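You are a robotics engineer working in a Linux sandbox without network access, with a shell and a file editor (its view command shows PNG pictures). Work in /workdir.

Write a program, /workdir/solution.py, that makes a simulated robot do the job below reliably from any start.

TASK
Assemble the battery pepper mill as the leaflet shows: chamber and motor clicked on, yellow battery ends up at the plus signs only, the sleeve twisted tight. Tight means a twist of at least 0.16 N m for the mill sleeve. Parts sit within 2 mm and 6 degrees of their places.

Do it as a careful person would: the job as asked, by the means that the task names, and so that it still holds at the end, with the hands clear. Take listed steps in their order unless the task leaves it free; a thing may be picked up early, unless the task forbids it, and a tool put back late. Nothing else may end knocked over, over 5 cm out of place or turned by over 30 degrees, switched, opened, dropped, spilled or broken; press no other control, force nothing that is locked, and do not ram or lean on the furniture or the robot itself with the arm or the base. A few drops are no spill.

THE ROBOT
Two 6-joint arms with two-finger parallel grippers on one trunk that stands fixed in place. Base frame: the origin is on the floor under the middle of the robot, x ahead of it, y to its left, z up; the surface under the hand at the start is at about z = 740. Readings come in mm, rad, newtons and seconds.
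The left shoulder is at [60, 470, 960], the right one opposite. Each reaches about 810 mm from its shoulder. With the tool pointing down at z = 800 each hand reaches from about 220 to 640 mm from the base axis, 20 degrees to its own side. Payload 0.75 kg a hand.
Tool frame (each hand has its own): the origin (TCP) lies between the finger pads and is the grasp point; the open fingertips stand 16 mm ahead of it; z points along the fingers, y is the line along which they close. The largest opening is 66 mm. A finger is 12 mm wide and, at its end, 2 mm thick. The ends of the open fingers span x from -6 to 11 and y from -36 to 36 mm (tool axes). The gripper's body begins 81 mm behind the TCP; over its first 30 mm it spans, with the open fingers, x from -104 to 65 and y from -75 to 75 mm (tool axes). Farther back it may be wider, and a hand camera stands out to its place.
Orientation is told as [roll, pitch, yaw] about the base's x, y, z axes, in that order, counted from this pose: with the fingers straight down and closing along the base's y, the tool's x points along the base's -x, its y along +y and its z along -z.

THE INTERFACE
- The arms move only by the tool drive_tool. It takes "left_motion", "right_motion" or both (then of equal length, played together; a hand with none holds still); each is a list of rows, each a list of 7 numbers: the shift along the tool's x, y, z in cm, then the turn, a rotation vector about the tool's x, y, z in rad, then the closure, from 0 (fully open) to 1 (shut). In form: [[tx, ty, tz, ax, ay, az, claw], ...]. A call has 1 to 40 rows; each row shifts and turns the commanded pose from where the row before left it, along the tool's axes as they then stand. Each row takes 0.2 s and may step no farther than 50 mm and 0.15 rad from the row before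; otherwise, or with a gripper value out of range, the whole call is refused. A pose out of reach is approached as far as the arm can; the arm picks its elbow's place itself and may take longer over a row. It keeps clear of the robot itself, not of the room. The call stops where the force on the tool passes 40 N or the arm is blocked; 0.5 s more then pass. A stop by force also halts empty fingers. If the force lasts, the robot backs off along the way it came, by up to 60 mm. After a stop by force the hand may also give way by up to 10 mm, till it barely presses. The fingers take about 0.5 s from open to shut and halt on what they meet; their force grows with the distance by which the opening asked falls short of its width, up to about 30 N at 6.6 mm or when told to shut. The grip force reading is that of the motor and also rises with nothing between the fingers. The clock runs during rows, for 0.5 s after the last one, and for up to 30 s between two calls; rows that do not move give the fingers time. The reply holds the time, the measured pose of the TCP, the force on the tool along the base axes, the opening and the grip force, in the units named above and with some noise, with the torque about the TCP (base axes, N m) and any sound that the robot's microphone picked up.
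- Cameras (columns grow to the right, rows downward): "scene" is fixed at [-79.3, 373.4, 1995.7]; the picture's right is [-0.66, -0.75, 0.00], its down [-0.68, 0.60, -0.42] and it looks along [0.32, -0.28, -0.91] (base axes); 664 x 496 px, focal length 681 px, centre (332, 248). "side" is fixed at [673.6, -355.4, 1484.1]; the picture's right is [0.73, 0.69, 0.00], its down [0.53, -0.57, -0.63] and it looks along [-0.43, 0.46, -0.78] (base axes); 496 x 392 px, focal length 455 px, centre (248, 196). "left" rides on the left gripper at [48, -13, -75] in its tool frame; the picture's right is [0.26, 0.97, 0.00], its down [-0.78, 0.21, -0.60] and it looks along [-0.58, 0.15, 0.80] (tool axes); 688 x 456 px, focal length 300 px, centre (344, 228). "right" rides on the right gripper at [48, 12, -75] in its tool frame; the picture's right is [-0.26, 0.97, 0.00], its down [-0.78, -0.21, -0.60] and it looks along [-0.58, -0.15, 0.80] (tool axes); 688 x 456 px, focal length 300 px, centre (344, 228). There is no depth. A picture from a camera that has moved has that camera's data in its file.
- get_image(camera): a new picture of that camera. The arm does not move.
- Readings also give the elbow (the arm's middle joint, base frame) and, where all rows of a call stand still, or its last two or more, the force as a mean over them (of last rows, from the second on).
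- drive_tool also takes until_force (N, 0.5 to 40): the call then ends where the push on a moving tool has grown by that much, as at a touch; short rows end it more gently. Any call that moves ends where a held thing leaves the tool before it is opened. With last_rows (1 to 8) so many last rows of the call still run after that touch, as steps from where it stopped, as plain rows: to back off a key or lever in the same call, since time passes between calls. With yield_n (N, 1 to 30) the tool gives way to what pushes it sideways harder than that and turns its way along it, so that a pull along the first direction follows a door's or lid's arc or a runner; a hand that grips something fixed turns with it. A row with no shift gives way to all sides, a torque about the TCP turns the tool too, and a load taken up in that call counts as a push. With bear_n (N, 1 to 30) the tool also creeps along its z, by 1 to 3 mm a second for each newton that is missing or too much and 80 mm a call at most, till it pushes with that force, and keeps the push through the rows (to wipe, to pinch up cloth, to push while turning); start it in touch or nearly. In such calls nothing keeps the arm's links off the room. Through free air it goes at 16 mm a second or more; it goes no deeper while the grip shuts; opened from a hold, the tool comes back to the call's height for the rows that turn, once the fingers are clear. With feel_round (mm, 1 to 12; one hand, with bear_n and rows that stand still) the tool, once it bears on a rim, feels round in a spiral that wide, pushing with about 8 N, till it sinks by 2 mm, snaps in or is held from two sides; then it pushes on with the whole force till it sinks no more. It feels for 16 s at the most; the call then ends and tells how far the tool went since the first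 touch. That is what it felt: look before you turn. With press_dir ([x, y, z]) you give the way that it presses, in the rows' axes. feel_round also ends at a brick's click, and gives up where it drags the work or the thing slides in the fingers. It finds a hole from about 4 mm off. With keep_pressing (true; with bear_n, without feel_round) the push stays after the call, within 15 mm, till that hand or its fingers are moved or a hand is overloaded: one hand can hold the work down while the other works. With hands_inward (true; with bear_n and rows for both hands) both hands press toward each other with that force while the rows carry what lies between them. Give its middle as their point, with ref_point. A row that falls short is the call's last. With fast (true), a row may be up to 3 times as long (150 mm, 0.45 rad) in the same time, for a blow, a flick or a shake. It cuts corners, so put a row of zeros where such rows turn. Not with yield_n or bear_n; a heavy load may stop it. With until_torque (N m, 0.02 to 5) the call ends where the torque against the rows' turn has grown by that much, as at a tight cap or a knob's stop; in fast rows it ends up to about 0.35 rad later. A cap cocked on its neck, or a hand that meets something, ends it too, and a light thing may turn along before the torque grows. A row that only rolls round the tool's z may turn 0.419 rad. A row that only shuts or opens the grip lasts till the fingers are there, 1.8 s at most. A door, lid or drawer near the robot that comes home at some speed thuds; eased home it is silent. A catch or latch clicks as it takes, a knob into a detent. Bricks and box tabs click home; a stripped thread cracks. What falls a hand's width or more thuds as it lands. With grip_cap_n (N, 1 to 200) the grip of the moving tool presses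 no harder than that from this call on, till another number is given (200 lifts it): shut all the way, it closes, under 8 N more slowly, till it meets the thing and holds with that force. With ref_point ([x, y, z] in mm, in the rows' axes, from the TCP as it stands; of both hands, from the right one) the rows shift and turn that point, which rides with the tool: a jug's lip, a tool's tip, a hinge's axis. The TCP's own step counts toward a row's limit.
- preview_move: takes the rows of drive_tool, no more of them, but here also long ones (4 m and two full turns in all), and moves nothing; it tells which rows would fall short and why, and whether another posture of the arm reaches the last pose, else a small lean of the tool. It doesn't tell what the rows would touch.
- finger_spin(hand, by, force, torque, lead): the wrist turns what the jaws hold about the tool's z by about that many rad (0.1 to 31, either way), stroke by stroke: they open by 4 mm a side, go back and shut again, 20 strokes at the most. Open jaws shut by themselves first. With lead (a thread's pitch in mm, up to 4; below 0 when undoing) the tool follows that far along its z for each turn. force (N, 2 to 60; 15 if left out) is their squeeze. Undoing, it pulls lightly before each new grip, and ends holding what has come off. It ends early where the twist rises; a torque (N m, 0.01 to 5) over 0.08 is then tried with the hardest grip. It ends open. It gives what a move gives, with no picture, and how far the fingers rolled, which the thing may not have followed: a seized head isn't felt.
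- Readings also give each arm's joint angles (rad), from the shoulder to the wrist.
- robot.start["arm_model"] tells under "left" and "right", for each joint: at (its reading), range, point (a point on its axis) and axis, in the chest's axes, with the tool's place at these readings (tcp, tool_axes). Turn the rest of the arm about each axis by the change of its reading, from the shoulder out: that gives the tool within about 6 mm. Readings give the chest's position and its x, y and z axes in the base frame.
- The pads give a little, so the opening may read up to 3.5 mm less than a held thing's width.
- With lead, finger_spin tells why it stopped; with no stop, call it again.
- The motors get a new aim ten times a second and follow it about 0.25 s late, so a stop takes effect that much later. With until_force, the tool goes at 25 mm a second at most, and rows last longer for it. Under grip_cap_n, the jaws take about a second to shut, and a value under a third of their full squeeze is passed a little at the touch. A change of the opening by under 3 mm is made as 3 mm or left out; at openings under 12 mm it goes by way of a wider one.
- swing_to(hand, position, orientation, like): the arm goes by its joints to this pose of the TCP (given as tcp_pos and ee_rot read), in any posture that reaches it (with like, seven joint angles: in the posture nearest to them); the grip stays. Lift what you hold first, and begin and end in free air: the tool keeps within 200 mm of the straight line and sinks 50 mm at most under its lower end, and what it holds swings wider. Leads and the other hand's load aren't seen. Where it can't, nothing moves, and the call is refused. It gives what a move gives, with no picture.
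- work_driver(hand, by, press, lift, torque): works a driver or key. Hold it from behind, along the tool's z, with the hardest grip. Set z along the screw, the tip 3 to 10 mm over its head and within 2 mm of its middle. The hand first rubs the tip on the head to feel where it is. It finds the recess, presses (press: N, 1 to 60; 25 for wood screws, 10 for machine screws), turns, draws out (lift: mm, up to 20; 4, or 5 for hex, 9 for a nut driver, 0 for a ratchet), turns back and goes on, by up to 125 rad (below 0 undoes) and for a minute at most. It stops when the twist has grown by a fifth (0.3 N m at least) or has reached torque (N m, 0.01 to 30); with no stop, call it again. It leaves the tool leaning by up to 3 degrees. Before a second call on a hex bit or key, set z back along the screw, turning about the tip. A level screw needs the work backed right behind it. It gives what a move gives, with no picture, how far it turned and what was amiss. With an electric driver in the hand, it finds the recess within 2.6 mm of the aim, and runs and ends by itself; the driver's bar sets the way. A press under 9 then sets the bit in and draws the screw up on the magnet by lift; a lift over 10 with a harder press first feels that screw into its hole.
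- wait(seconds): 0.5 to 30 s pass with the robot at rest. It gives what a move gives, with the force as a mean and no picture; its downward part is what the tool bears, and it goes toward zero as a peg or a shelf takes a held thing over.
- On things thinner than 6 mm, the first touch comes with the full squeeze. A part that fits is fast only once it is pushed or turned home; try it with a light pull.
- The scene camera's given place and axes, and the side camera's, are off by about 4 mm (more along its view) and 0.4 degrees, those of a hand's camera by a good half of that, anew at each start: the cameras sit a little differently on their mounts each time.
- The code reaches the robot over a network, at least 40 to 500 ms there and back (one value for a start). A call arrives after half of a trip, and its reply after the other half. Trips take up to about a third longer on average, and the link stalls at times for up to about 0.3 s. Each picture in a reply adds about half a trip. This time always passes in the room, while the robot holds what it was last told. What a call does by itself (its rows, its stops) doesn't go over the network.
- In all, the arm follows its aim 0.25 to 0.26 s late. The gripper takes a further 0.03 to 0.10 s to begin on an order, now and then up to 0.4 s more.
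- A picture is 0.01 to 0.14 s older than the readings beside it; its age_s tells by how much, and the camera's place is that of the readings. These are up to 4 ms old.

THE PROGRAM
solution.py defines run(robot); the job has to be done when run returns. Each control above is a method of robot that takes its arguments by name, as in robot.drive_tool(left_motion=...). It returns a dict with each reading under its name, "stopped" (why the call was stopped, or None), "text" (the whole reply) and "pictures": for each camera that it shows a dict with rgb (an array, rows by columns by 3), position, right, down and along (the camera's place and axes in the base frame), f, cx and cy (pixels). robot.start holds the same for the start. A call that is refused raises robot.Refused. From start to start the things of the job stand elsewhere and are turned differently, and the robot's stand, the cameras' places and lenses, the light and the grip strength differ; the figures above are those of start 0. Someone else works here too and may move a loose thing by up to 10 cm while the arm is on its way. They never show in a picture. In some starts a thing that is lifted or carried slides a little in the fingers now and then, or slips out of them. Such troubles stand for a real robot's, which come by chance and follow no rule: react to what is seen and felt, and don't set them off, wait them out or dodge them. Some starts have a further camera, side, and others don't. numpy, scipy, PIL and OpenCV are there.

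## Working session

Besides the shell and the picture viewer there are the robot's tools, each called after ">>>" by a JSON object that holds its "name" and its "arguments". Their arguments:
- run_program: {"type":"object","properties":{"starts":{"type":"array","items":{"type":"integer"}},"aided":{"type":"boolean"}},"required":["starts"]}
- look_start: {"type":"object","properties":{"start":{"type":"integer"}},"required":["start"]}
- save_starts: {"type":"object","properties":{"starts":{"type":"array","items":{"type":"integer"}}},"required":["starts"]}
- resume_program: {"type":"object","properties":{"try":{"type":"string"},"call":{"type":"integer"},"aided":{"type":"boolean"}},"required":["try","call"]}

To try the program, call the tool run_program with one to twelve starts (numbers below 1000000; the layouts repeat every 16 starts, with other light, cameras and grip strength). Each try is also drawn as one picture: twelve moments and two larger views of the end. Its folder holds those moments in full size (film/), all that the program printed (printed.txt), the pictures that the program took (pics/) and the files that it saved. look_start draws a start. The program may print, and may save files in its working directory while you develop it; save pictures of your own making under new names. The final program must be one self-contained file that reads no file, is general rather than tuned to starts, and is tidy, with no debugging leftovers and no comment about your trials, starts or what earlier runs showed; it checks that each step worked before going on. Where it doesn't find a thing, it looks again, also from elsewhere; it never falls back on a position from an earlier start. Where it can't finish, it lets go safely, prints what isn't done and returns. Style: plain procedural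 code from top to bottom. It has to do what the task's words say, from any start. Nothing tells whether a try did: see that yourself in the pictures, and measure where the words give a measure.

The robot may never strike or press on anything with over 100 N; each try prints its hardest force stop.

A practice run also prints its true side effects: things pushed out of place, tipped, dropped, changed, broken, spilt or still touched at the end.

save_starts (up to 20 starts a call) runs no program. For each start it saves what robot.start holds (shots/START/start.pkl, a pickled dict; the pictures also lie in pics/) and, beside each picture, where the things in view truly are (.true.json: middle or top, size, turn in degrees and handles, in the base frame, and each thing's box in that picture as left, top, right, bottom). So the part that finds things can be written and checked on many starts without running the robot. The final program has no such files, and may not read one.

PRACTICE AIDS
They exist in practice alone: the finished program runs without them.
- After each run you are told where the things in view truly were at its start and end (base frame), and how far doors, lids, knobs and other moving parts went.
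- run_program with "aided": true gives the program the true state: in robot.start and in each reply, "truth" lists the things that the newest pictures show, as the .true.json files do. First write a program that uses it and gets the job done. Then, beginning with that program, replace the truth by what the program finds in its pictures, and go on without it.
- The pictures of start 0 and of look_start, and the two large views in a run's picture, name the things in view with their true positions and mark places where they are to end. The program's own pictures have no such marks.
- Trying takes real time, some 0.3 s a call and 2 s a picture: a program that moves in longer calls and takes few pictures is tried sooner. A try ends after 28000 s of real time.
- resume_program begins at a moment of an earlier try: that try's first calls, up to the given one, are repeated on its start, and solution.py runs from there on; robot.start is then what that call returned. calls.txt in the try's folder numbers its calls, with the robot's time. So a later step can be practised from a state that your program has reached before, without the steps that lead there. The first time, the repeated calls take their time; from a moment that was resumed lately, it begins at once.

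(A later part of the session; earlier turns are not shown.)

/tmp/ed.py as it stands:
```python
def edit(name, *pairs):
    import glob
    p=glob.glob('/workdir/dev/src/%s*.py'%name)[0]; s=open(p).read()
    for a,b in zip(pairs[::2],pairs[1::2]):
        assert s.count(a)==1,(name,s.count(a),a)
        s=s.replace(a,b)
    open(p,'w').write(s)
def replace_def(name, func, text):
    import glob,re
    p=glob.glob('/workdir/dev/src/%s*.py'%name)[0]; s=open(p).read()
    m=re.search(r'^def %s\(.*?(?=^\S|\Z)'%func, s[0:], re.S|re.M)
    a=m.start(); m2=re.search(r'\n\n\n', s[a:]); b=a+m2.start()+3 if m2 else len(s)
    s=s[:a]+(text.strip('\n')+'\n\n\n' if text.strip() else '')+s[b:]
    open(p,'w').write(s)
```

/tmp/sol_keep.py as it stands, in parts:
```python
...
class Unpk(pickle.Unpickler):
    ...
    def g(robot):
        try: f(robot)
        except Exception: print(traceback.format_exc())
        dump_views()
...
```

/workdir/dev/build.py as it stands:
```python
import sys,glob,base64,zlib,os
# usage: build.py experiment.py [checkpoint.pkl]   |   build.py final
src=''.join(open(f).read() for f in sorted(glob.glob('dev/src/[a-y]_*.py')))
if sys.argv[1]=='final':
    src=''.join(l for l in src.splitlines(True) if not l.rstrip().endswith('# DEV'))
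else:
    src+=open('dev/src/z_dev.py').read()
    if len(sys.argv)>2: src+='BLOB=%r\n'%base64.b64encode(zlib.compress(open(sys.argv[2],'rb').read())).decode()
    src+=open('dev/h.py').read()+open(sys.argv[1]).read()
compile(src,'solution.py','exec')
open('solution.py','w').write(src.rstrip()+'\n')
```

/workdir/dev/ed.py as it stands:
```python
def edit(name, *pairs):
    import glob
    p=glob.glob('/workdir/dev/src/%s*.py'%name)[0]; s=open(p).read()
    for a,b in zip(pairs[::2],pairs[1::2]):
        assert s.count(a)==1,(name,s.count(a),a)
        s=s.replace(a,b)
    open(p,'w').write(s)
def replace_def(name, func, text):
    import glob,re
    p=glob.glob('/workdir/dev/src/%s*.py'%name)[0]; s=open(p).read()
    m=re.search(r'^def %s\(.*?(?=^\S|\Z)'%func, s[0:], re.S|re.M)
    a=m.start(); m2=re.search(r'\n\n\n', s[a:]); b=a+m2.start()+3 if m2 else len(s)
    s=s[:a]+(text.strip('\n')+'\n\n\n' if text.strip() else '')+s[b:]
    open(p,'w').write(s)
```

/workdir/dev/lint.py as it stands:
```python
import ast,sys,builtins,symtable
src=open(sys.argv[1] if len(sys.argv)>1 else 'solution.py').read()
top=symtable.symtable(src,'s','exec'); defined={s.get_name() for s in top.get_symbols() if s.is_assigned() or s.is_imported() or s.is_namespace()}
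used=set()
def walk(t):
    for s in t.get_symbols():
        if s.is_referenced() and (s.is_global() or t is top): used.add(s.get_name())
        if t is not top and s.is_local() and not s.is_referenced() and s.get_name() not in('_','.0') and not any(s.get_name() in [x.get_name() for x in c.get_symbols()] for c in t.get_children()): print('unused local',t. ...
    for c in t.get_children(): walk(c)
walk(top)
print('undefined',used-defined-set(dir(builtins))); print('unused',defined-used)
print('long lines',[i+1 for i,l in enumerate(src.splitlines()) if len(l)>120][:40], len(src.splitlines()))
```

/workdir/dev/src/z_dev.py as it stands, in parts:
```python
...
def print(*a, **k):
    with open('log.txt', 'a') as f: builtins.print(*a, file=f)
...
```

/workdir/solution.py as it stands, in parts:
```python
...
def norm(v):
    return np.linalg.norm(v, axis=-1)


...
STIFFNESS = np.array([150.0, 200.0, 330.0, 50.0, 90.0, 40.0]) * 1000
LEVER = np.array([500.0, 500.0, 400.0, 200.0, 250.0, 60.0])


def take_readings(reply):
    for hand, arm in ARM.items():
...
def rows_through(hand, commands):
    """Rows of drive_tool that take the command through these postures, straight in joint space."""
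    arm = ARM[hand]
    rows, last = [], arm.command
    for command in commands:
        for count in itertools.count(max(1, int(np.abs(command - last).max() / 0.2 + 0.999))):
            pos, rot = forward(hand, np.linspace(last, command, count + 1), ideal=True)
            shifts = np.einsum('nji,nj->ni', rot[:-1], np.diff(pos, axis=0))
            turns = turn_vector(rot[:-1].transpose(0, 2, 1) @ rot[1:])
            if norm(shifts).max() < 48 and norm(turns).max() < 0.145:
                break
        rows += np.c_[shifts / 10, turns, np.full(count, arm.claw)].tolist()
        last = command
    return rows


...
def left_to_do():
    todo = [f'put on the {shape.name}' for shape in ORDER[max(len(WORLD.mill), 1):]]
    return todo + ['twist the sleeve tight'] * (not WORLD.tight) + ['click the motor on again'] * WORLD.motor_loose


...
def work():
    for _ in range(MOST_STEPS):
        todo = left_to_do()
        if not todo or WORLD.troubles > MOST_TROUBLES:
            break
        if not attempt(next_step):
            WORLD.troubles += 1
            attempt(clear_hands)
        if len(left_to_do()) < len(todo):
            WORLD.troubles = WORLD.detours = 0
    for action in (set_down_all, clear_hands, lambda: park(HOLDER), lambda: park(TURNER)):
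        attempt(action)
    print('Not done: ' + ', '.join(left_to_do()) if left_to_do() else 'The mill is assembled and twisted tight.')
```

View /tmp/m282.png

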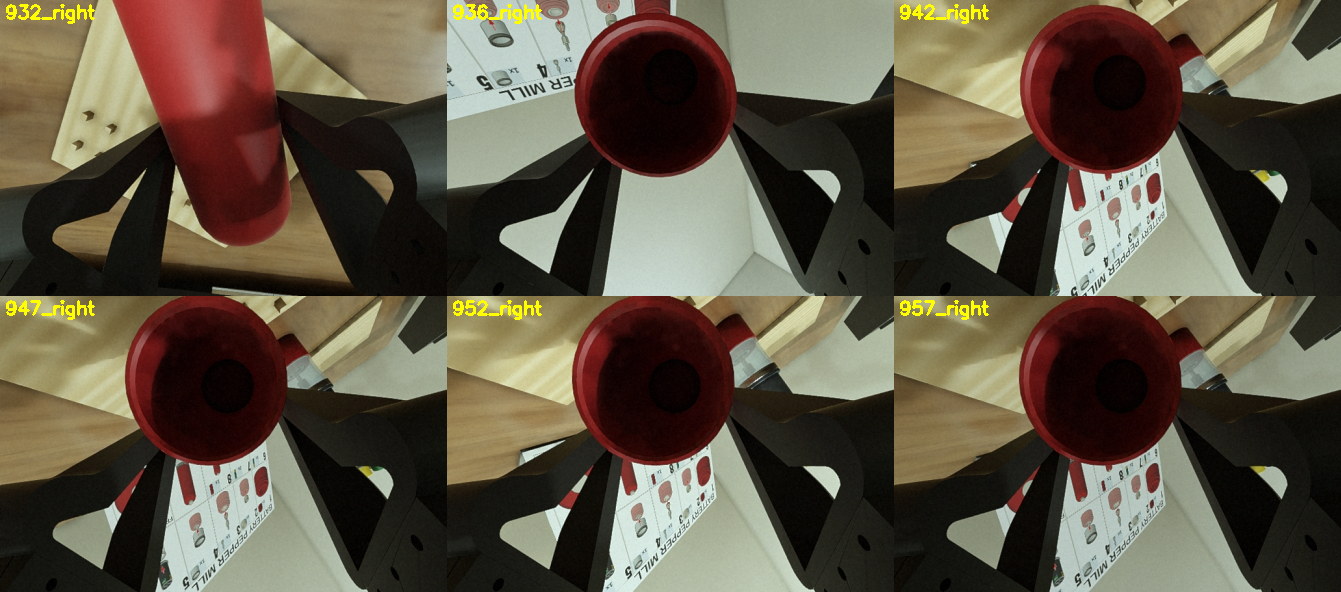

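```bash
cd /workdir && cp -r dev/src dev/src_v2 && python3 - <<'E'
exec(open('/workdir/dev/ed.py').read())
edit('c_', '''LEVER = np.array([500.0, 500.0, 400.0, 200.0, 250.0, 60.0])
''', '''LEVER = np.array([500.0, 500.0, 400.0, 200.0, 250.0, 60.0])
# The most that a row shifts and turns. Parts are carried slowly, so that one that slips out is not flung far.
EMPTY_PACE, LOADED_PACE = (48.0, 0.145), (16.0, 0.07)
''')
edit('c_', '''    rows, last = [], arm.command
    for command in commands:''', '''    rows, last, (most_shift, most_turn) = [], arm.command, LOADED_PACE if arm.held else EMPTY_PACE
    for command in commands:''')
edit('c_', '''norm(shifts).max() < 48 and norm(turns).max() < 0.145''', '''norm(shifts).max() < most_shift and norm(turns).max() < most_turn''')
edit('o_', '''    print('Not done: ' + ', '.join(left_to_do()) if left_to_do() else 'The mill is assembled and twisted tight.')''',
'''    todo = left_to_do()
    notes = [step + f' ({todo.count(step)} times)' * (todo.count(step) > 1) for step in dict.fromkeys(todo)]
    print('Not done: ' + ', '.join(notes) if todo else 'The mill is assembled and twisted tight.')''')
E
python3 dev/build.py final && python3 dev/lint.py | tail -3 && diff dev/final_v2.py solution.py; cp solution.py dev/final_v3.py
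```

```text
undefined set()
unused {'back', 'run', 'top', 'ledge'}
long lines [] 2624
200a201,202
> # The most that a row shifts and turns. Parts are carried slowly, so that one that slips out is not flung far.
> EMPTY_PACE, LOADED_PACE = (48.0, 0.145), (16.0, 0.07)
240c242
<     rows, last = [], arm.command
---
>     rows, last, (most_shift, most_turn) = [], arm.command, LOADED_PACE if arm.held else EMPTY_PACE
246c248
<             if norm(shifts).max() < 48 and norm(turns).max() < 0.145:
---
>             if norm(shifts).max() < most_shift and norm(turns).max() < most_turn:
2620c2622,2624
<     print('Not done: ' + ', '.join(left_to_do()) if left_to_do() else 'The mill is assembled and twisted tight.')
---
>     todo = left_to_do()
>     notes = [step + f' ({todo.count(step)} times)' * (todo.count(step) > 1) for step in dict.fromkeys(todo)]
>     print('Not done: ' + ', '.join(notes) if todo else 'The mill is assembled and twisted tight.')
```

>>> {"name": "run_program", "arguments": {"starts": [285,286,287,288,289,290,291,292,293,294]}}

```text
start 285: the program ran to its end; ended at 1594 s after 989 calls; force stops 0; side effects: none; picture: runs/051_start285/film.png
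truly, at the start (base frame, mm): mill foot middle [482.0, 78.0, 760.0], turned -112.0 degrees; burr ring middle [418.0, 371.0, 753.0], turned -87.0 degrees; burr shaft middle [330.0, 218.0, 769.0], turned 104.0 degrees; battery middle [424.0, -78.0, 757.0], turned -100.0 degrees; battery middle [415.0, -123.0, 757.0], turned -100.0 degrees; battery middle [407.0, -169.0, 757.0], turned -100.0 degrees; battery middle [399.0, -214.0, 757.0], turned -100.0 degrees; pepper chamber middle [524.0, 208.0, 772.0], turned 100.0 degrees; motor unit middle [319.0, 127.0, 764.0], turned 138.0 degrees; mill sleeve middle [528.0, -138.0, 776.0], turned 120.0 degrees; battery parts board middle [460.0, -154.0, 749.0], turned -100.0 degrees; grinder parts board middle [443.0, 264.0, 745.0], turned -93.0 degrees; mint chocolate middle [320.0, -405.0, 748.0], turned -93.0 degrees; milk chocolate middle [395.0, -405.0, 748.0], turned -87.0 degrees; marshmallow pack middle [480.0, -403.0, 752.0], turned -94.0 degrees; leaflet middle [706.0, 62.0, 873.0], turned -91.0 degrees
truly, at the end (base frame, mm): mill foot middle [409.0, 85.0, 760.0], turned -151.0 degrees; burr ring middle [410.0, 85.0, 773.0], turned 153.0 degrees; burr shaft middle [410.0, 85.0, 794.0], turned 84.0 degrees; battery middle [420.0, 91.0, 906.0], turned 70.0 degrees; battery middle [403.0, 95.0, 906.0], turned -89.0 degrees; battery middle [399.0, 77.0, 906.0], turned 136.0 degrees; battery middle [416.0, 75.0, 906.0], turned -91.0 degrees; pepper chamber middle [409.0, 85.0, 797.0], turned 60.0 degrees; motor unit middle [409.0, 85.0, 865.0], turned 79.0 degrees; mill sleeve middle [409.0, 85.0, 896.0], turned 25.0 degrees; mint chocolate middle [320.0, -405.0, 748.0], turned -93.0 degrees; milk chocolate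 middle [395.0, -405.0, 748.0], turned -87.0 degrees; grinder parts board middle [443.0, 264.0, 745.0], turned -93.0 degrees; brown pizza box left front ear middle [358.0, -502.0, 741.0], turned to -0.0 degrees (shut 90.0, open 0.0); marshmallow pack middle [480.0, -403.0, 752.0], turned -94.0 degrees; brown pizza box left side middle [468.0, -502.0, 741.0], turned to 0.0 degrees (shut 90.0, open 0.0)
truly, parts that move: brown pizza box left front ear turns from 90 (shut) to 0 (open) degrees: -0 at the start, -0 to -0 on the way, -0 at the end; brown pizza box left side turns from 90 (shut) to 0 (open) degrees: 0 at the start, 0 to 0 on the way, 0 at the end; brown pizza box inner wall turns from 90 (shut) to 0 (open) degrees: 0 at the start, 0 to 0 on the way, 0 at the end
The mill is assembled and twisted tight.

start 286: the program ran to its end; ended at 1758 s after 982 calls; force stops 0; side effects: none; picture: runs/051_start286/film.png
truly, at the start (base frame, mm): mill foot middle [408.0, 88.0, 760.0], turned -70.0 degrees; burr ring middle [535.0, 301.0, 748.0], turned 40.0 degrees; burr shaft middle [498.0, 71.0, 769.0], turned -93.0 degrees; battery middle [373.0, -75.0, 757.0], turned -99.0 degrees; battery middle [366.0, -120.0, 757.0], turned -99.0 degrees; battery middle [358.0, -166.0, 757.0], turned -99.0 degrees; battery middle [351.0, -211.0, 757.0], turned -99.0 degrees; pepper chamber middle [463.0, 305.0, 772.0], turned 47.0 degrees; motor unit middle [329.0, 90.0, 764.0], turned 29.0 degrees; mill sleeve middle [441.0, -208.0, 776.0], turned -130.0 degrees; grinder parts board middle [419.0, 295.0, 745.0], turned -83.0 degrees; battery parts board middle [412.0, -151.0, 749.0], turned -99.0 degrees; leaflet middle [701.0, 29.0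, 873.0], turned -96.0 degrees; mint chocolate middle [270.0, -405.0, 748.0], turned -93.0 degrees; milk chocolate middle [345.0, -405.0, 748.0], turned -87.0 degrees
truly, at the end (base frame, mm): mill foot middle [428.0, 107.0, 760.0], turned -88.0 degrees; burr ring middle [428.0, 108.0, 773.0], turned 0.0 degrees; burr shaft middle [428.0, 108.0, 794.0], turned -144.0 degrees; battery middle [435.0, 98.0, 906.0], turned 73.0 degrees; battery middle [419.0, 116.0, 906.0], turned 74.0 degrees; battery middle [419.0, 100.0, 906.0], turned -78.0 degrees; battery middle [438.0, 115.0, 906.0], turned -74.0 degrees; pepper chamber middle [428.0, 107.0, 797.0], turned 26.0 degrees; motor unit middle [428.0, 107.0, 865.0], turned -5.0 degrees; mill sleeve middle [428.0, 107.0, 896.0], turned 63.0 degrees; mint chocolate middle [270.0, -405.0, 748.0], turned -93.0 degrees; milk chocolate middle [345.0, -405.0, 748.0], turned -87.0 degrees; marshmallow pack middle [430.0, -403.0, 752.0], turned -94.0 degrees; grinder parts board middle [419.0, 295.0, 745.0], turned -83.0 degrees; brown pizza box left front ear middle [308.0, -502.0, 741.0], turned to -0.0 degrees (shut 90.0, open 0.0); brown pizza box left side middle [418.0, -502.0, 741.0], turned to 0.0 degrees (shut 90.0, open 0.0)
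truly, parts that move: brown pizza box left front ear turns from 90 (shut) to 0 (open) degrees: -0 at the start, -0 to -0 on the way, -0 at the end; brown pizza box left side turns from 90 (shut) to 0 (open) degrees: 0 at the start, 0 to 0 on the way, 0 at the end; brown pizza box left back ear turns from 90 (shut) to 0 (open) degrees: 0 at the start, 0 to 0 on the way, 0 at the end; brown pizza box left lid wing turns from 90 (shut) to 0 (open) degrees: 0 at the start, 0 to 0 on the way, 0 at the end
The mill is assembled and twisted tight.

start 287: the program ran to its end; ended at 1512 s after 1031 calls; force stops 0; side effects: none; picture: runs/051_start287/film.png
truly, at the start (base frame, mm): mill foot middle [491.0, 138.0, 760.0], turned -91.0 degrees; burr ring middle [350.0, 362.0, 753.0], turned -105.0 degrees; burr shaft middle [323.0, 93.0, 769.0], turned -147.0 degrees; battery middle [428.0, 47.0, 757.0], turned -94.0 degrees; battery middle [425.0, 2.0, 757.0], turned -94.0 degrees; battery middle [422.0, -44.0, 757.0], turned -94.0 degrees; battery middle [419.0, -90.0, 757.0], turned -94.0 degrees; pepper chamber middle [540.0, 271.0, 772.0], turned 24.0 degrees; motor unit middle [332.0, 237.0, 764.0], turned -115.0 degrees; mill sleeve middle [523.0, -27.0, 823.0], turned -94.0 degrees; battery parts board middle [474.0, -24.0, 749.0], turned -94.0 degrees; mint chocolate middle [320.0, -305.0, 748.0], turned -93.0 degrees; milk chocolate middle [395.0, -305.0, 748.0], turned -87.0 degrees; marshmallow pack middle [480.0, -302.0, 752.0], turned -94.0 degrees; grinder parts board middle [461.0, 348.0, 745.0], turned -107.0 degrees; cracker pack middle [580.0, -287.0, 751.0], turned -88.0 degrees
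truly, at the end (base frame, mm): mill foot middle [295.0, 151.0, 760.0], turned -63.0 degrees; burr ring middle [295.0, 150.0, 773.0], turned -33.0 degrees; burr shaft middle [295.0, 150.0, 794.0], turned -170.0 degrees; battery middle [282.0, 148.0, 906.0], turned 98.0 degrees; battery middle [296.0, 138.0, 906.0], turned -110.0 degrees; battery middle [292.0, 164.0, 906.0], turned 134.0 degrees; battery middle [307.0, 153.0, 906.0], turned -39.0 degrees; pepper chamber middle [295.0, 151.0, 797.0], turned -18.0 degrees; motor unit middle [295.0, 151.0, 865.0], turned -37.0 degrees; mill sleeve middle [295.0, 151.0, 896.0], turned 118.0 degrees; mint chocolate middle [320.0, -305.0, 748.0], turned -93.0 degrees; brown pizza box left front ear middle [359.0, -402.0, 741.0], turned to -0.0 degrees (shut 90.0, open 0.0); milk chocolate middle [395.0, -305.0, 748.0], turned -87.0 degrees; grinder parts board middle [461.0, 348.0, 745.0], turned -107.0 degrees; brown pizza box inner wall middle [306.0, -505.0, 741.0], turned to 0.0 degrees (shut 90.0, open 0.0); brown pizza box wall top middle [333.0, -505.0, 741.0], turned to -0.0 degrees (shut 90.0, open 0.0)
truly, parts that move: brown pizza box left front ear turns from 90 (shut) to 0 (open) degrees: -0 at the start, -0 to -0 on the way, -0 at the end; brown pizza box inner wall turns from 90 (shut) to 0 (open) degrees: 0 at the start, 0 to 0 on the way, 0 at the end; brown pizza box wall top turns from 90 (shut) to 0 (open) degrees: -0 at the start, -0 to -0 on the way, -0 at the end; brown pizza box left side turns from 90 (shut) to 0 (open) degrees: 0 at the start, 0 to 0 on the way, 0 at the end; brown pizza box front wall turns from 90 (shut) to 0 (open) degrees: -0 at the start, -0 to -0 on the way, -0 at the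 end
The mill is assembled and twisted tight.

start 288: the program ran to its end; ended at 1901 s after 1090 calls; force stops 0; side effects: none; picture: runs/051_start288/film.png
truly, at the start (base frame, mm): mill foot middle [371.0, 133.0, 760.0], turned -82.0 degrees; burr ring middle [425.0, 332.0, 758.0], turned 138.0 degrees; burr shaft middle [440.0, 98.0, 769.0], turned -61.0 degrees; battery middle [305.0, -5.0, 757.0], turned -95.0 degrees; battery middle [301.0, -51.0, 757.0], turned -95.0 degrees; battery middle [296.0, -97.0, 757.0], turned -95.0 degrees; battery middle [292.0, -143.0, 757.0], turned -95.0 degrees; pepper chamber middle [394.0, 264.0, 772.0], turned -75.0 degrees; motor unit middle [269.0, 162.0, 764.0], turned 60.0 degrees; mill sleeve middle [430.0, -88.0, 776.0], turned -155.0 degrees; battery parts board middle [348.0, -78.0, 749.0], turned -95.0 degrees; grinder parts board middle [343.0, 349.0, 745.0], turned -109.0 degrees; leaflet middle [635.0, 142.0, 873.0], turned -87.0 degrees; marshmallow pack middle [380.0, -352.0, 752.0], turned -94.0 degrees; milk chocolate middle [295.0, -355.0, 748.0], turned -87.0 degrees; cracker pack middle [480.0, -337.0, 751.0], turned -88.0 degrees
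truly, at the end (base frame, mm): mill foot middle [363.0, 106.0, 760.0], turned -104.0 degrees; burr ring middle [364.0, 106.0, 773.0], turned 68.0 degrees; burr shaft middle [364.0, 105.0, 794.0], turned -83.0 degrees; battery middle [372.0, 115.0, 906.0], turned -62.0 degrees; battery middle [355.0, 114.0, 906.0], turned -65.0 degrees; battery middle [372.0, 97.0, 906.0], turned -52.0 degrees; battery middle [355.0, 97.0, 906.0], turned 98.0 degrees; pepper chamber middle [363.0, 106.0, 797.0], turned -106.0 degrees; motor unit middle [363.0, 106.0, 865.0], turned 89.0 degrees; mill sleeve middle [363.0, 106.0, 896.0], turned 22.0 degrees; milk chocolate middle [295.0, -355.0, 748.0], turned -87.0 degrees; grinder parts board middle [343.0, 349.0, 745.0], turned -109.0 degrees; marshmallow pack middle [380.0, -352.0, 752.0], turned -94.0 degrees; mint chocolate middle [220.0, -355.0, 748.0], turned -93.0 degrees; brown pizza box left front ear middle [259.0, -452.0, 741.0], turned to -0.0 degrees (shut 90.0, open 0.0); brown pizza box left side middle [368.0, -452.0, 741.0], turned to 0.0 degrees (shut 90.0, open 0.0)
truly, parts that move: brown pizza box left front ear turns from 90 (shut) to 0 (open) degrees: -0 at the start, -0 to -0 on the way, -0 at the end; brown pizza box left side turns from 90 (shut) to 0 (open) degrees: 0 at the start, 0 to 0 on the way, 0 at the end; brown pizza box left back ear turns from 90 (shut) to 0 (open) degrees: 0 at the start, 0 to 0 on the way, 0 at the end
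1437 s: the right hand was stopped: stopped in row 5 (right hand): the held thing left the tool; the commanded pose is now the measured one
The mill is assembled and twisted tight.

start 289: the program ran to its end; ended at 1831 s after 1288 calls; force stops 0; side effects: none; picture: runs/051_start289/film.png
truly, at the start (base frame, mm): mill foot middle [472.0, 134.0, 760.0], turned -114.0 degrees; burr ring middle [582.0, 99.0, 748.0], turned 125.0 degrees; burr shaft middle [590.0, 236.0, 769.0], turned 79.0 degrees; battery middle [406.0, 25.0, 757.0], turned -95.0 degrees; battery middle [402.0, -21.0, 757.0], turned -95.0 degrees; battery middle [398.0, -67.0, 757.0], turned -95.0 degrees; battery middle [393.0, -113.0, 757.0], turned -95.0 degrees; pepper chamber middle [525.0, 427.0, 772.0], turned 1.0 degrees; motor unit middle [507.0, 246.0, 764.0], turned -103.0 degrees; mill sleeve middle [491.0, -4.0, 776.0], turned -36.0 degrees; battery parts board middle [450.0, -48.0, 749.0], turned -95.0 degrees; mint chocolate middle [320.0, -305.0, 748.0], turned -93.0 degrees; milk chocolate middle [395.0, -305.0, 748.0], turned -87.0 degrees; marshmallow pack middle [480.0, -303.0, 752.0], turned -94.0 degrees; grinder parts board middle [475.0, 385.0, 745.0], turned -94.0 degrees; cracker pack middle [580.0, -287.0, 751.0], turned -88.0 degrees
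truly, at the end (base frame, mm): mill foot middle [301.0, 119.0, 760.0], turned -156.0 degrees; burr ring middle [301.0, 119.0, 773.0], turned -32.0 degrees; burr shaft middle [301.0, 120.0, 794.0], turned 135.0 degrees; battery middle [297.0, 107.0, 906.0], turned 161.0 degrees; battery middle [306.0, 131.0, 906.0], turned 34.0 degrees; battery middle [290.0, 124.0, 906.0], turned -113.0 degrees; battery middle [313.0, 115.0, 906.0], turned -132.0 degrees; pepper chamber middle [301.0, 119.0, 797.0], turned -77.0 degrees; motor unit middle [301.0, 119.0, 865.0], turned -66.0 degrees; mill sleeve middle [301.0, 119.0, 896.0], turned 3.0 degrees; mint chocolate middle [320.0, -305.0, 748.0], turned -93.0 degrees; milk chocolate middle [395.0, -305.0, 748.0], turned -87.0 degrees; brown pizza box left front ear middle [358.0, -402.0, 741.0], turned to -0.0 degrees (shut 90.0, open 0.0); brown pizza box inner wall middle [306.0, -505.0, 741.0], turned to 0.0 degrees (shut 90.0, open 0.0); marshmallow pack middle [480.0, -303.0, 752.0], turned -94.0 degrees; brown pizza box wall top middle [333.0, -505.0, 741.0], turned to -0.0 degrees (shut 90.0, open 0.0)
truly, parts that move: brown pizza box left front ear turns from 90 (shut) to 0 (open) degrees: -0 at the start, -0 to -0 on the way, -0 at the end; brown pizza box inner wall turns from 90 (shut) to 0 (open) degrees: 0 at the start, 0 to 0 on the way, 0 at the end; brown pizza box wall top turns from 90 (shut) to 0 (open) degrees: -0 at the start, -0 to -0 on the way, -0 at the end; brown pizza box left side turns from 90 (shut) to 0 (open) degrees: 0 at the start, 0 to 0 on the way, 0 at the end; brown pizza box front wall turns from 90 (shut) to 0 (open) degrees: -0 at the start, -0 to -0 on the way, -0 at the end
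1519 s: the sleeve does not feel tight yet
1705 s: the sleeve does not feel tight yet
The mill is assembled and twisted tight.

start 290: the program ran to its end; ended at 1805 s after 1151 calls; force stops 0; side effects: none; picture: runs/051_start290/film.png
truly, at the start (base frame, mm): mill foot middle [396.0, 43.0, 760.0], turned -83.0 degrees; burr ring middle [448.0, 393.0, 748.0], turned -153.0 degrees; burr shaft middle [358.0, 170.0, 779.0], turned -133.0 degrees; battery middle [358.0, -65.0, 757.0], turned -97.0 degrees; battery middle [353.0, -110.0, 757.0], turned -97.0 degrees; battery middle [347.0, -156.0, 757.0], turned -97.0 degrees; battery middle [341.0, -202.0, 757.0], turned -97.0 degrees; pepper chamber middle [462.0, 206.0, 772.0], turned -66.0 degrees; motor unit middle [349.0, 230.0, 774.0], turned 132.0 degrees; mill sleeve middle [469.0, -198.0, 776.0], turned 78.0 degrees; grinder parts board middle [390.0, 254.0, 745.0], turned -88.0 degrees; leaflet middle [669.0, 91.0, 873.0], turned -92.0 degrees; battery parts board middle [399.0, -139.0, 749.0], turned -97.0 degrees
truly, at the end (base frame, mm): mill foot middle [308.0, 48.0, 760.0], turned -74.0 degrees; burr ring middle [308.0, 49.0, 773.0], turned 125.0 degrees; burr shaft middle [308.0, 49.0, 794.0], turned -175.0 degrees; battery middle [298.0, 56.0, 906.0], turned 49.0 degrees; battery middle [300.0, 39.0, 906.0], turned 10.0 degrees; battery middle [317.0, 40.0, 906.0], turned 156.0 degrees; battery middle [317.0, 58.0, 906.0], turned 5.0 degrees; pepper chamber middle [308.0, 48.0, 797.0], turned -108.0 degrees; motor unit middle [308.0, 48.0, 865.0], turned -175.0 degrees; mill sleeve middle [308.0, 48.0, 896.0], turned 72.0 degrees; mint chocolate middle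 [270.0, -405.0, 748.0], turned -93.0 degrees; milk chocolate middle [345.0, -405.0, 748.0], turned -87.0 degrees; marshmallow pack middle [430.0, -403.0, 752.0], turned -94.0 degrees; grinder parts board middle [390.0, 254.0, 745.0], turned -88.0 degrees; brown pizza box left front ear middle [308.0, -502.0, 741.0], turned to -0.0 degrees (shut 90.0, open 0.0); brown pizza box left side middle [418.0, -502.0, 741.0], turned to 0.0 degrees (shut 90.0, open 0.0)
truly, parts that move: brown pizza box left front ear turns from 90 (shut) to 0 (open) degrees: -0 at the start, -0 to -0 on the way, -0 at the end; brown pizza box left side turns from 90 (shut) to 0 (open) degrees: 0 at the start, 0 to 0 on the way, 0 at the end; brown pizza box left back ear turns from 90 (shut) to 0 (open) degrees: 0 at the start, 0 to 0 on the way, 0 at the end; brown pizza box left lid wing turns from 90 (shut) to 0 (open) degrees: 0 at the start, 0 to 0 on the way, 0 at the end
589 s: the motor is not where it was taken to be
1338 s: the right hand finds no way to bring the battery to the mill
The mill is assembled and twisted tight.

start 291: the program ran to its end; ended at 1821 s after 1257 calls; force stops 0; side effects: none; picture: runs/051_start291/film.png
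truly, at the start (base frame, mm): mill foot middle [474.0, 198.0, 760.0], turned -92.0 degrees; burr ring middle [584.0, 92.0, 748.0], turned 116.0 degrees; burr shaft middle [315.0, 268.0, 769.0], turned -178.0 degrees; battery middle [405.0, 13.0, 757.0], turned -90.0 degrees; battery middle [405.0, -33.0, 757.0], turned -90.0 degrees; battery middle [405.0, -79.0, 757.0], turned -90.0 degrees; battery middle [405.0, -125.0, 757.0], turned -90.0 degrees; pepper chamber middle [514.0, 304.0, 772.0], turned 67.0 degrees; motor unit middle [602.0, 432.0, 764.0], turned -92.0 degrees; mill sleeve middle [567.0, -41.0, 773.0], turned -83.0 degrees; battery parts board middle [455.0, -55.0, 749.0], turned -90.0 degrees; grinder parts board middle [476.0, 398.0, 745.0], turned -93.0 degrees; mint chocolate middle [320.0, -305.0, 748.0], turned -93.0 degrees; milk chocolate middle [395.0, -305.0, 748.0], turned -87.0 degrees; leaflet middle [715.0, 160.0, 873.0], turned -90.0 degrees; marshmallow pack middle [480.0, -303.0, 752.0], turned -94.0 degrees
truly, at the end (base frame, mm): mill foot middle [303.0, 104.0, 760.0], turned -152.0 degrees; burr ring middle [303.0, 104.0, 773.0], turned -44.0 degrees; burr shaft middle [303.0, 104.0, 794.0], turned 134.0 degrees; battery middle [309.0, 116.0, 906.0], turned -128.0 degrees; battery middle [297.0, 93.0, 906.0], turned 72.0 degrees; battery middle [314.0, 98.0, 906.0], turned -102.0 degrees; battery middle [291.0, 110.0, 906.0], turned -102.0 degrees; pepper chamber middle [303.0, 104.0, 797.0], turned -5.0 degrees; motor unit middle [303.0, 104.0, 865.0], turned -72.0 degrees; mill sleeve middle [303.0, 104.0, 896.0], turned 91.0 degrees; mint chocolate middle [320.0, -305.0, 748.0], turned -93.0 degrees; brown pizza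 box left front ear middle [358.0, -402.0, 741.0], turned to -0.0 degrees (shut 90.0, open 0.0); milk chocolate middle [395.0, -305.0, 748.0], turned -87.0 degrees; brown pizza box inner wall middle [306.0, -505.0, 741.0], turned to 0.0 degrees (shut 90.0, open 0.0); brown pizza box wall top middle [333.0, -505.0, 741.0], turned to -0.0 degrees (shut 90.0, open 0.0); brown pizza box front wall middle [360.0, -505.0, 741.0], turned to -0.0 degrees (shut 90.0, open 0.0)
truly, parts that move: brown pizza box left front ear turns from 90 (shut) to 0 (open) degrees: -0 at the start, -0 to -0 on the way, -0 at the end; brown pizza box inner wall turns from 90 (shut) to 0 (open) degrees: 0 at the start, 0 to 0 on the way, 0 at the end; brown pizza box wall top turns from 90 (shut) to 0 (open) degrees: -0 at the start, -0 to -0 on the way, -0 at the end; brown pizza box left side turns from 90 (shut) to 0 (open) degrees: 0 at the start, 0 to 0 on the way, 0 at the end; brown pizza box front wall turns from 90 (shut) to 0 (open) degrees: -0 at the start, -0 to -0 on the way, -0 at the end; brown pizza box left back ear turns from 90 (shut) to 0 (open) degrees: 0 at the start, 0 to 0 on the way, 0 at the end
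1642 s: the sleeve does not feel tight yet
The mill is assembled and twisted tight.

start 292: the program ran to its end; ended at 2303 s after 1291 calls; force stops 0; side effects: none; picture: runs/051_start292/film.png
truly, at the start (base frame, mm): mill foot middle [507.0, 113.0, 760.0], turned -80.0 degrees; burr ring middle [548.0, 344.0, 758.0], turned 60.0 degrees; burr shaft middle [604.0, 186.0, 769.0], turned -69.0 degrees; battery middle [455.0, -37.0, 757.0], turned -90.0 degrees; battery middle [455.0, -83.0, 757.0], turned -90.0 degrees; battery middle [455.0, -129.0, 757.0], turned -90.0 degrees; battery middle [455.0, -175.0, 757.0], turned -90.0 degrees; pepper chamber middle [493.0, 397.0, 772.0], turned -56.0 degrees; motor unit middle [358.0, 396.0, 770.0], turned 158.0 degrees; mill sleeve middle [597.0, -70.0, 776.0], turned -152.0 degrees; battery parts board middle [505.0, -105.0, 749.0], turned -90.0 degrees; mint chocolate middle [370.0, -355.0, 748.0], turned -93.0 degrees; grinder parts board middle [490.0, 333.0, 745.0], turned -103.0 degrees; milk chocolate middle [445.0, -355.0, 748.0], turned -87.0 degrees; marshmallow pack middle [530.0, -353.0, 752.0], turned -94.0 degrees
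truly, at the end (base frame, mm): mill foot middle [344.0, 63.0, 760.0], turned -132.0 degrees; burr ring middle [344.0, 62.0, 773.0], turned -31.0 degrees; burr shaft middle [344.0, 62.0, 794.0], turned -172.0 degrees; battery middle [332.0, 61.0, 906.0], turned 87.0 degrees; battery middle [356.0, 66.0, 906.0], turned 165.0 degrees; battery middle [346.0, 50.0, 906.0], turned -34.0 degrees; battery middle [341.0, 75.0, 906.0], turned 11.0 degrees; pepper chamber middle [344.0, 63.0, 797.0], turned -115.0 degrees; motor unit middle [344.0, 63.0, 865.0], turned 56.0 degrees; mill sleeve middle [344.0, 63.0, 896.0], turned 76.0 degrees; mint chocolate middle [370.0, -355.0, 748.0], turned -93.0 degrees; milk chocolate middle [445.0, -355.0, 748.0], turned -87.0 degrees; brown pizza box left front ear middle [408.0, -452.0, 741.0], turned to -0.0 degrees (shut 90.0, open 0.0); grinder parts board middle [490.0, 333.0, 745.0], turned -103.0 degrees; brown pizza box inner wall middle [356.0, -555.0, 741.0], turned to 0.0 degrees (shut 90.0, open 0.0); marshmallow pack middle [530.0, -353.0, 752.0], turned -94.0 degrees
truly, parts that move: brown pizza box left front ear turns from 90 (shut) to 0 (open) degrees: -0 at the start, -0 to -0 on the way, -0 at the end; brown pizza box inner wall turns from 90 (shut) to 0 (open) degrees: 0 at the start, 0 to 0 on the way, 0 at the end; brown pizza box wall top turns from 90 (shut) to 0 (open) degrees: -0 at the start, -0 to -0 on the way, -0 at the end; brown pizza box left side turns from 90 (shut) to 0 (open) degrees: 0 at the start, 0 to 0 on the way, 0 at the end; brown pizza box front wall turns from 90 (shut) to 0 (open) degrees: -0 at the start, -0 to -0 on the way, -0 at the end; brown pizza box left back ear turns from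 90 (shut) to 0 (open) degrees: 0 at the start, 0 to 0 on the way, 0 at the end
276 s: the foot is not where it was taken to be
1308 s: the right hand was stopped: stopped in row 6 (right hand): the held thing left the tool; the commanded pose is now the measured one
1977 s: the sleeve has slid in the fingers
1994 s: the sleeve has slid in the fingers
The mill is assembled and twisted tight.

start 293: the program ran to its end; ended at 2116 s after 1081 calls; force stops 0; side effects: none; picture: runs/051_start293/film.png
truly, at the start (base frame, mm): mill foot middle [497.0, 46.0, 760.0], turned -96.0 degrees; burr ring middle [499.0, 119.0, 748.0], turned 58.0 degrees; burr shaft middle [543.0, 137.0, 769.0], turned -171.0 degrees; battery middle [405.0, -84.0, 757.0], turned -97.0 degrees; battery middle [399.0, -129.0, 757.0], turned -97.0 degrees; battery middle [394.0, -175.0, 757.0], turned -97.0 degrees; battery middle [388.0, -220.0, 757.0], turned -97.0 degrees; pepper chamber middle [562.0, 257.0, 769.0], turned -143.0 degrees; motor unit middle [367.0, 404.0, 764.0], turned 105.0 degrees; mill sleeve middle [528.0, -158.0, 776.0], turned -142.0 degrees; grinder parts board middle [450.0, 266.0, 745.0], turned -92.0 degrees; battery parts board middle [446.0, -158.0, 749.0], turned -97.0 degrees; mint chocolate middle [320.0, -405.0, 748.0], turned -93.0 degrees; milk chocolate middle [395.0, -405.0, 748.0], turned -87.0 degrees; marshmallow pack middle [480.0, -403.0, 752.0], turned -94.0 degrees
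truly, at the end (base frame, mm): mill foot middle [318.0, 60.0, 760.0], turned 173.0 degrees; burr ring middle [317.0, 60.0, 773.0], turned -33.0 degrees; burr shaft middle [317.0, 60.0, 794.0], turned -128.0 degrees; battery middle [330.0, 65.0, 906.0], turned 160.0 degrees; battery middle [307.0, 53.0, 906.0], turned 161.0 degrees; battery middle [324.0, 49.0, 906.0], turned -7.0 degrees; battery middle [312.0, 72.0, 906.0], turned -20.0 degrees; pepper chamber middle [318.0, 60.0, 797.0], turned 32.0 degrees; motor unit middle [318.0, 60.0, 865.0], turned 72.0 degrees; mill sleeve middle [318.0, 60.0, 896.0], turned 178.0 degrees; mint chocolate middle [320.0, -405.0, 748.0], turned -93.0 degrees; milk chocolate middle [395.0, -405.0, 748.0], turned -87.0 degrees; grinder parts board middle [449.0, 266.0, 745.0], turned -92.0 degrees; brown pizza box left front ear middle [358.0, -502.0, 741.0], turned to -0.0 degrees (shut 90.0, open 0.0); marshmallow pack middle [480.0, -403.0, 752.0], turned -94.0 degrees; battery parts board middle [444.0, -161.0, 749.0], turned -96.0 degrees
truly, parts that move: brown pizza box left front ear turns from 90 (shut) to 0 (open) degrees: -0 at the start, -0 to -0 on the way, -0 at the end; brown pizza box left side turns from 90 (shut) to 0 (open) degrees: 0 at the start, 0 to 0 on the way, 0 at the end; brown pizza box inner wall turns from 90 (shut) to 0 (open) degrees: 0 at the start, 0 to 0 on the way, 0 at the end; brown pizza box left back ear turns from 90 (shut) to 0 (open) degrees: 0 at the start, 0 to 0 on the way, 0 at the end
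1588 s: the sleeve is not where it was taken to be
The mill is assembled and twisted tight.

start 294: the program ran to its end; ended at 1613 s after 977 calls; force stops 0; side effects: none; picture: runs/051_start294/film.png
truly, at the start (base frame, mm): mill foot middle [370.0, 78.0, 760.0], turned -77.0 degrees; burr ring middle [453.0, 443.0, 753.0], turned -145.0 degrees; burr shaft middle [495.0, 181.0, 769.0], turned 114.0 degrees; battery middle [305.0, -37.0, 757.0], turned -90.0 degrees; battery middle [305.0, -83.0, 757.0], turned -90.0 degrees; battery middle [305.0, -129.0, 757.0], turned -90.0 degrees; battery middle [305.0, -175.0, 757.0], turned -90.0 degrees; pepper chamber middle [421.0, 324.0, 772.0], turned -120.0 degrees; motor unit middle [371.0, 208.0, 770.0], turned -100.0 degrees; mill sleeve middle [453.0, -123.0, 776.0], turned 177.0 degrees; grinder parts board middle [379.0, 342.0, 745.0], turned -94.0 degrees; battery parts board middle [355.0, -105.0, 749.0], turned -90.0 degrees; leaflet middle [643.0, 116.0, 873.0], turned -96.0 degrees; milk chocolate middle [295.0, -355.0, 748.0], turned -87.0 degrees; mint chocolate middle [220.0, -355.0, 748.0], turned -93.0 degrees; marshmallow pack middle [380.0, -353.0, 752.0], turned -94.0 degrees
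truly, at the end (base frame, mm): mill foot middle [367.0, 79.0, 760.0], turned -98.0 degrees; burr ring middle [367.0, 80.0, 773.0], turned 84.0 degrees; burr shaft middle [367.0, 79.0, 794.0], turned 71.0 degrees; battery middle [357.0, 73.0, 906.0], turned -16.0 degrees; battery middle [361.0, 90.0, 906.0], turned 141.0 degrees; battery middle [374.0, 68.0, 906.0], turned 140.0 degrees; battery middle [379.0, 84.0, 906.0], turned -84.0 degrees; pepper chamber middle [367.0, 79.0, 797.0], turned -162.0 degrees; motor unit middle [367.0, 79.0, 865.0], turned -18.0 degrees; mill sleeve middle [367.0, 79.0, 896.0], turned 20.0 degrees; milk chocolate middle [295.0, -355.0, 748.0], turned -87.0 degrees; mint chocolate middle [220.0, -355.0, 748.0], turned -93.0 degrees; marshmallow pack middle [380.0, -353.0, 752.0], turned -94.0 degrees; grinder parts board middle [379.0, 342.0, 745.0], turned -94.0 degrees; brown pizza box left front ear middle [258.0, -452.0, 741.0], turned to -0.0 degrees (shut 90.0, open 0.0); brown pizza box left side middle [368.0, -452.0, 741.0], turned to 0.0 degrees (shut 90.0, open 0.0)
truly, parts that move: brown pizza box left front ear turns from 90 (shut) to 0 (open) degrees: -0 at the start, -0 to -0 on the way, -0 at the end; brown pizza box left side turns from 90 (shut) to 0 (open) degrees: 0 at the start, 0 to 0 on the way, 0 at the end; brown pizza box left back ear turns from 90 (shut) to 0 (open) degrees: 0 at the start, 0 to 0 on the way, 0 at the end; brown pizza box front wall turns from 90 (shut) to 0 (open) degrees: -0 at the start, -0 to -0 on the way, -0 at the end; brown pizza box left lid wing turns from 90 (shut) to 0 (open) degrees: 0 at the start, 0 to 0 on the way, 0 at the end
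The mill is assembled and twisted tight.
```

```bash
cd /workdir && cat > /tmp/pol.py <<'E'
import cv2, numpy as np, json, os
ends={285:(409,85),286:(428,107),287:(295,151),288:(363,106),289:(301,119),290:(308,48),291:(303,104),292:(344,63),293:(318,60),294:(367,79)}
tiles=[]
for s,(x,y) in ends.items():
    d=f'runs/051_start{s}/pics/'
    fs=sorted([f for f in os.listdir(d) if f.endswith('png') and ('left' in f or 'right' in f)], key=lambda f:-int(f.split('_')[0]))
    got=[]
    for f in fs:
        c=json.load(open(d+f[:-4]+'.json')); v=np.array([x,y,912.])-c['position']
        z=v@c['along']
        if not 60<z<230: continue
        u,w=c['cx']+c['f']*(v@c['right'])/z, c['cy']+c['f']*(v@c['down'])/z
        r=int(c['f']*42/z)
        if not (r<u<688-r and r<w<456-r): continue
        im=cv2.imread(d+f)[int(w)-r:int(w)+r,int(u)-r:int(u)+r]
        h=cv2.cvtColor(im,cv2.COLOR_BGR2HSV)
        red=(((h[...,0]<6)|(h[...,0]>172))&(h[...,1]>140)).mean()
        yel=((h[...,0]>22)&(h[...,0]<36)&(h[...,1]>150)&(h[...,2]>90)).mean()
        if yel>0.008 and red<0.03 and all(np.linalg.norm(np.array(c['position'])-p)>70 for p,_ in got):
            im=cv2.resize(im,(230,230),interpolation=cv2.INTER_CUBIC); cv2.putText(im,f'{s} {f[:-4]}',(3,14),0,0.5,(255,0,255),2)
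            got.append((np.array(c['position']),im))
        if len(got)==3: break
    tiles.append(np.hstack([g[1] for g in got]+[np.zeros((230,230,3),np.uint8)]*(3-len(got))))
cv2.imwrite('/tmp/pol.png',np.vstack([np.hstack(tiles[i:i+2]) for i in range(0,10,2)]))
E
python3 /tmp/pol.py
```

```text
(no output)
```

View /tmp/pol.png

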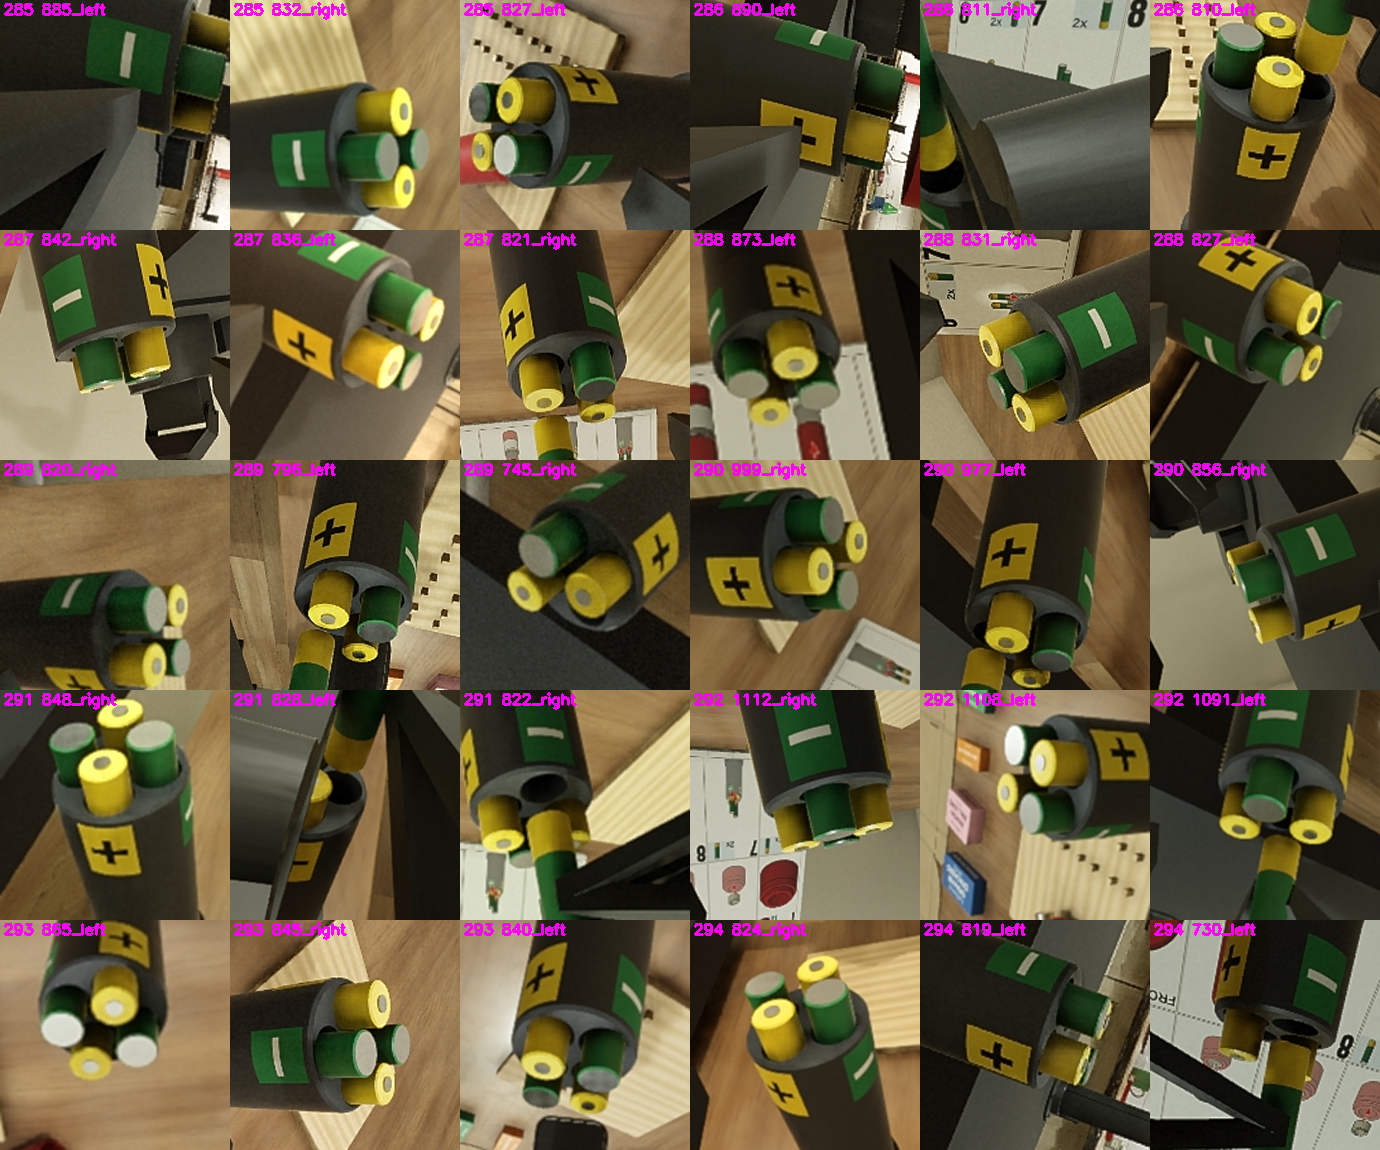

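```bash
cd /workdir && cat > /tmp/endm.py <<'E'
import cv2, numpy as np, os
tiles=[]
def tile(p,t):
    im=cv2.resize(cv2.imread(p),(340,254),interpolation=cv2.INTER_AREA); cv2.putText(im,t,(3,16),0,0.55,(255,0,255),2); return im
for s in range(285,295):
    d=f'runs/051_start{s}/film/'
    tiles.append(tile(d+sorted(os.listdir(d))[-1],f'{s} end'))
for s,t in ((288,1437),(292,1308)):
    calls=[l.split() for l in open(f'runs/051_start{s}/calls.txt')]
    n=sum(c[3]=='get_image' and float(c[1])<t for c in calls if len(c)>3)
    d=f'runs/051_start{s}/pics/'
    fs=sorted([f for f in os.listdir(d) if f.endswith('png') and not f.startswith('000')], key=lambda f:int(f.split('_')[0]))
    tiles.append(tile(d+fs[n-1],f'{s} before drop {fs[n-1][:-4]}'))
cv2.imwrite('/tmp/endm.png',np.vstack([np.hstack(tiles[i:i+4]) for i in range(0,12,4)]))
E
python3 /tmp/endm.py; cmp solution.py dev/final_v3.py && cmp solution.py runs/051_start285/solution.py && echo "solution.py is the tested build"; grep -nE "DEV|open\(|pickle|truth|start [0-9]" solution.py | head
```

```text
solution.py is the tested build
```

View /tmp/endm.png

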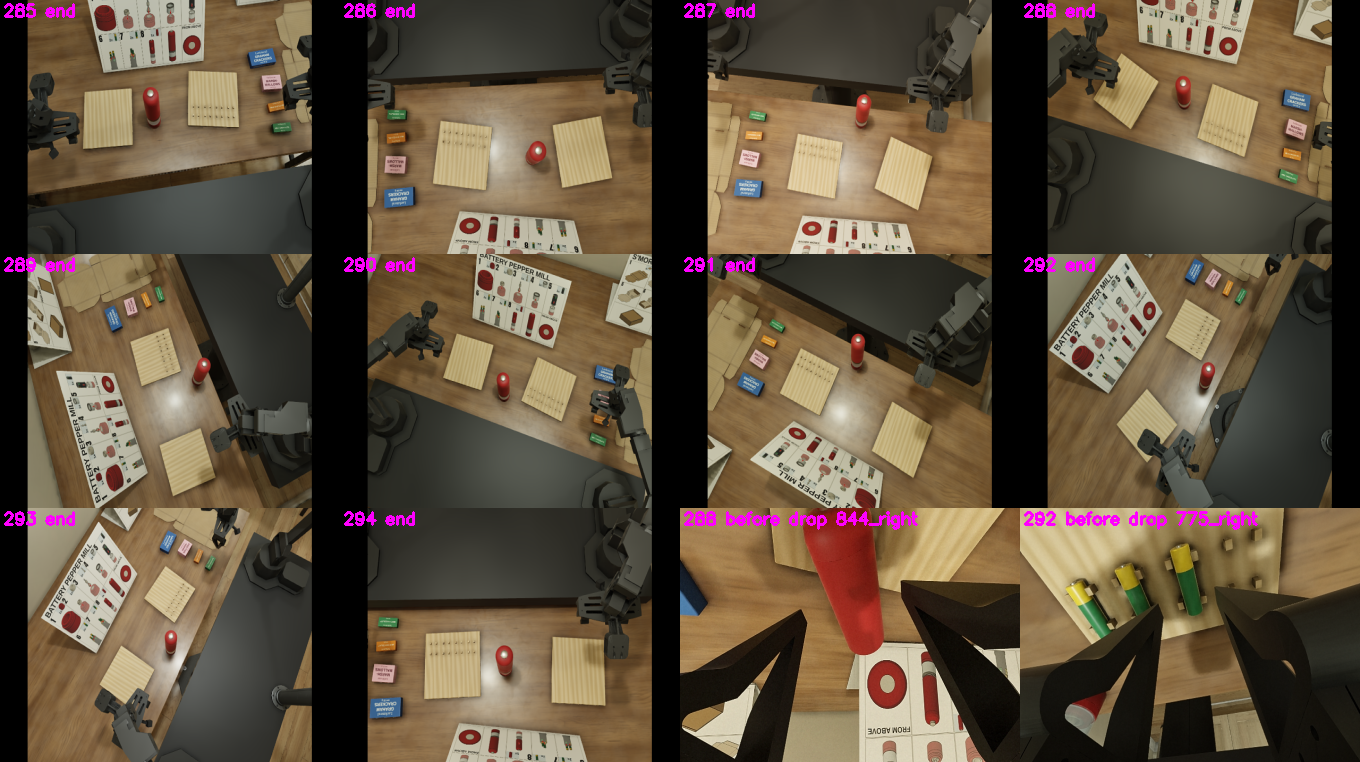

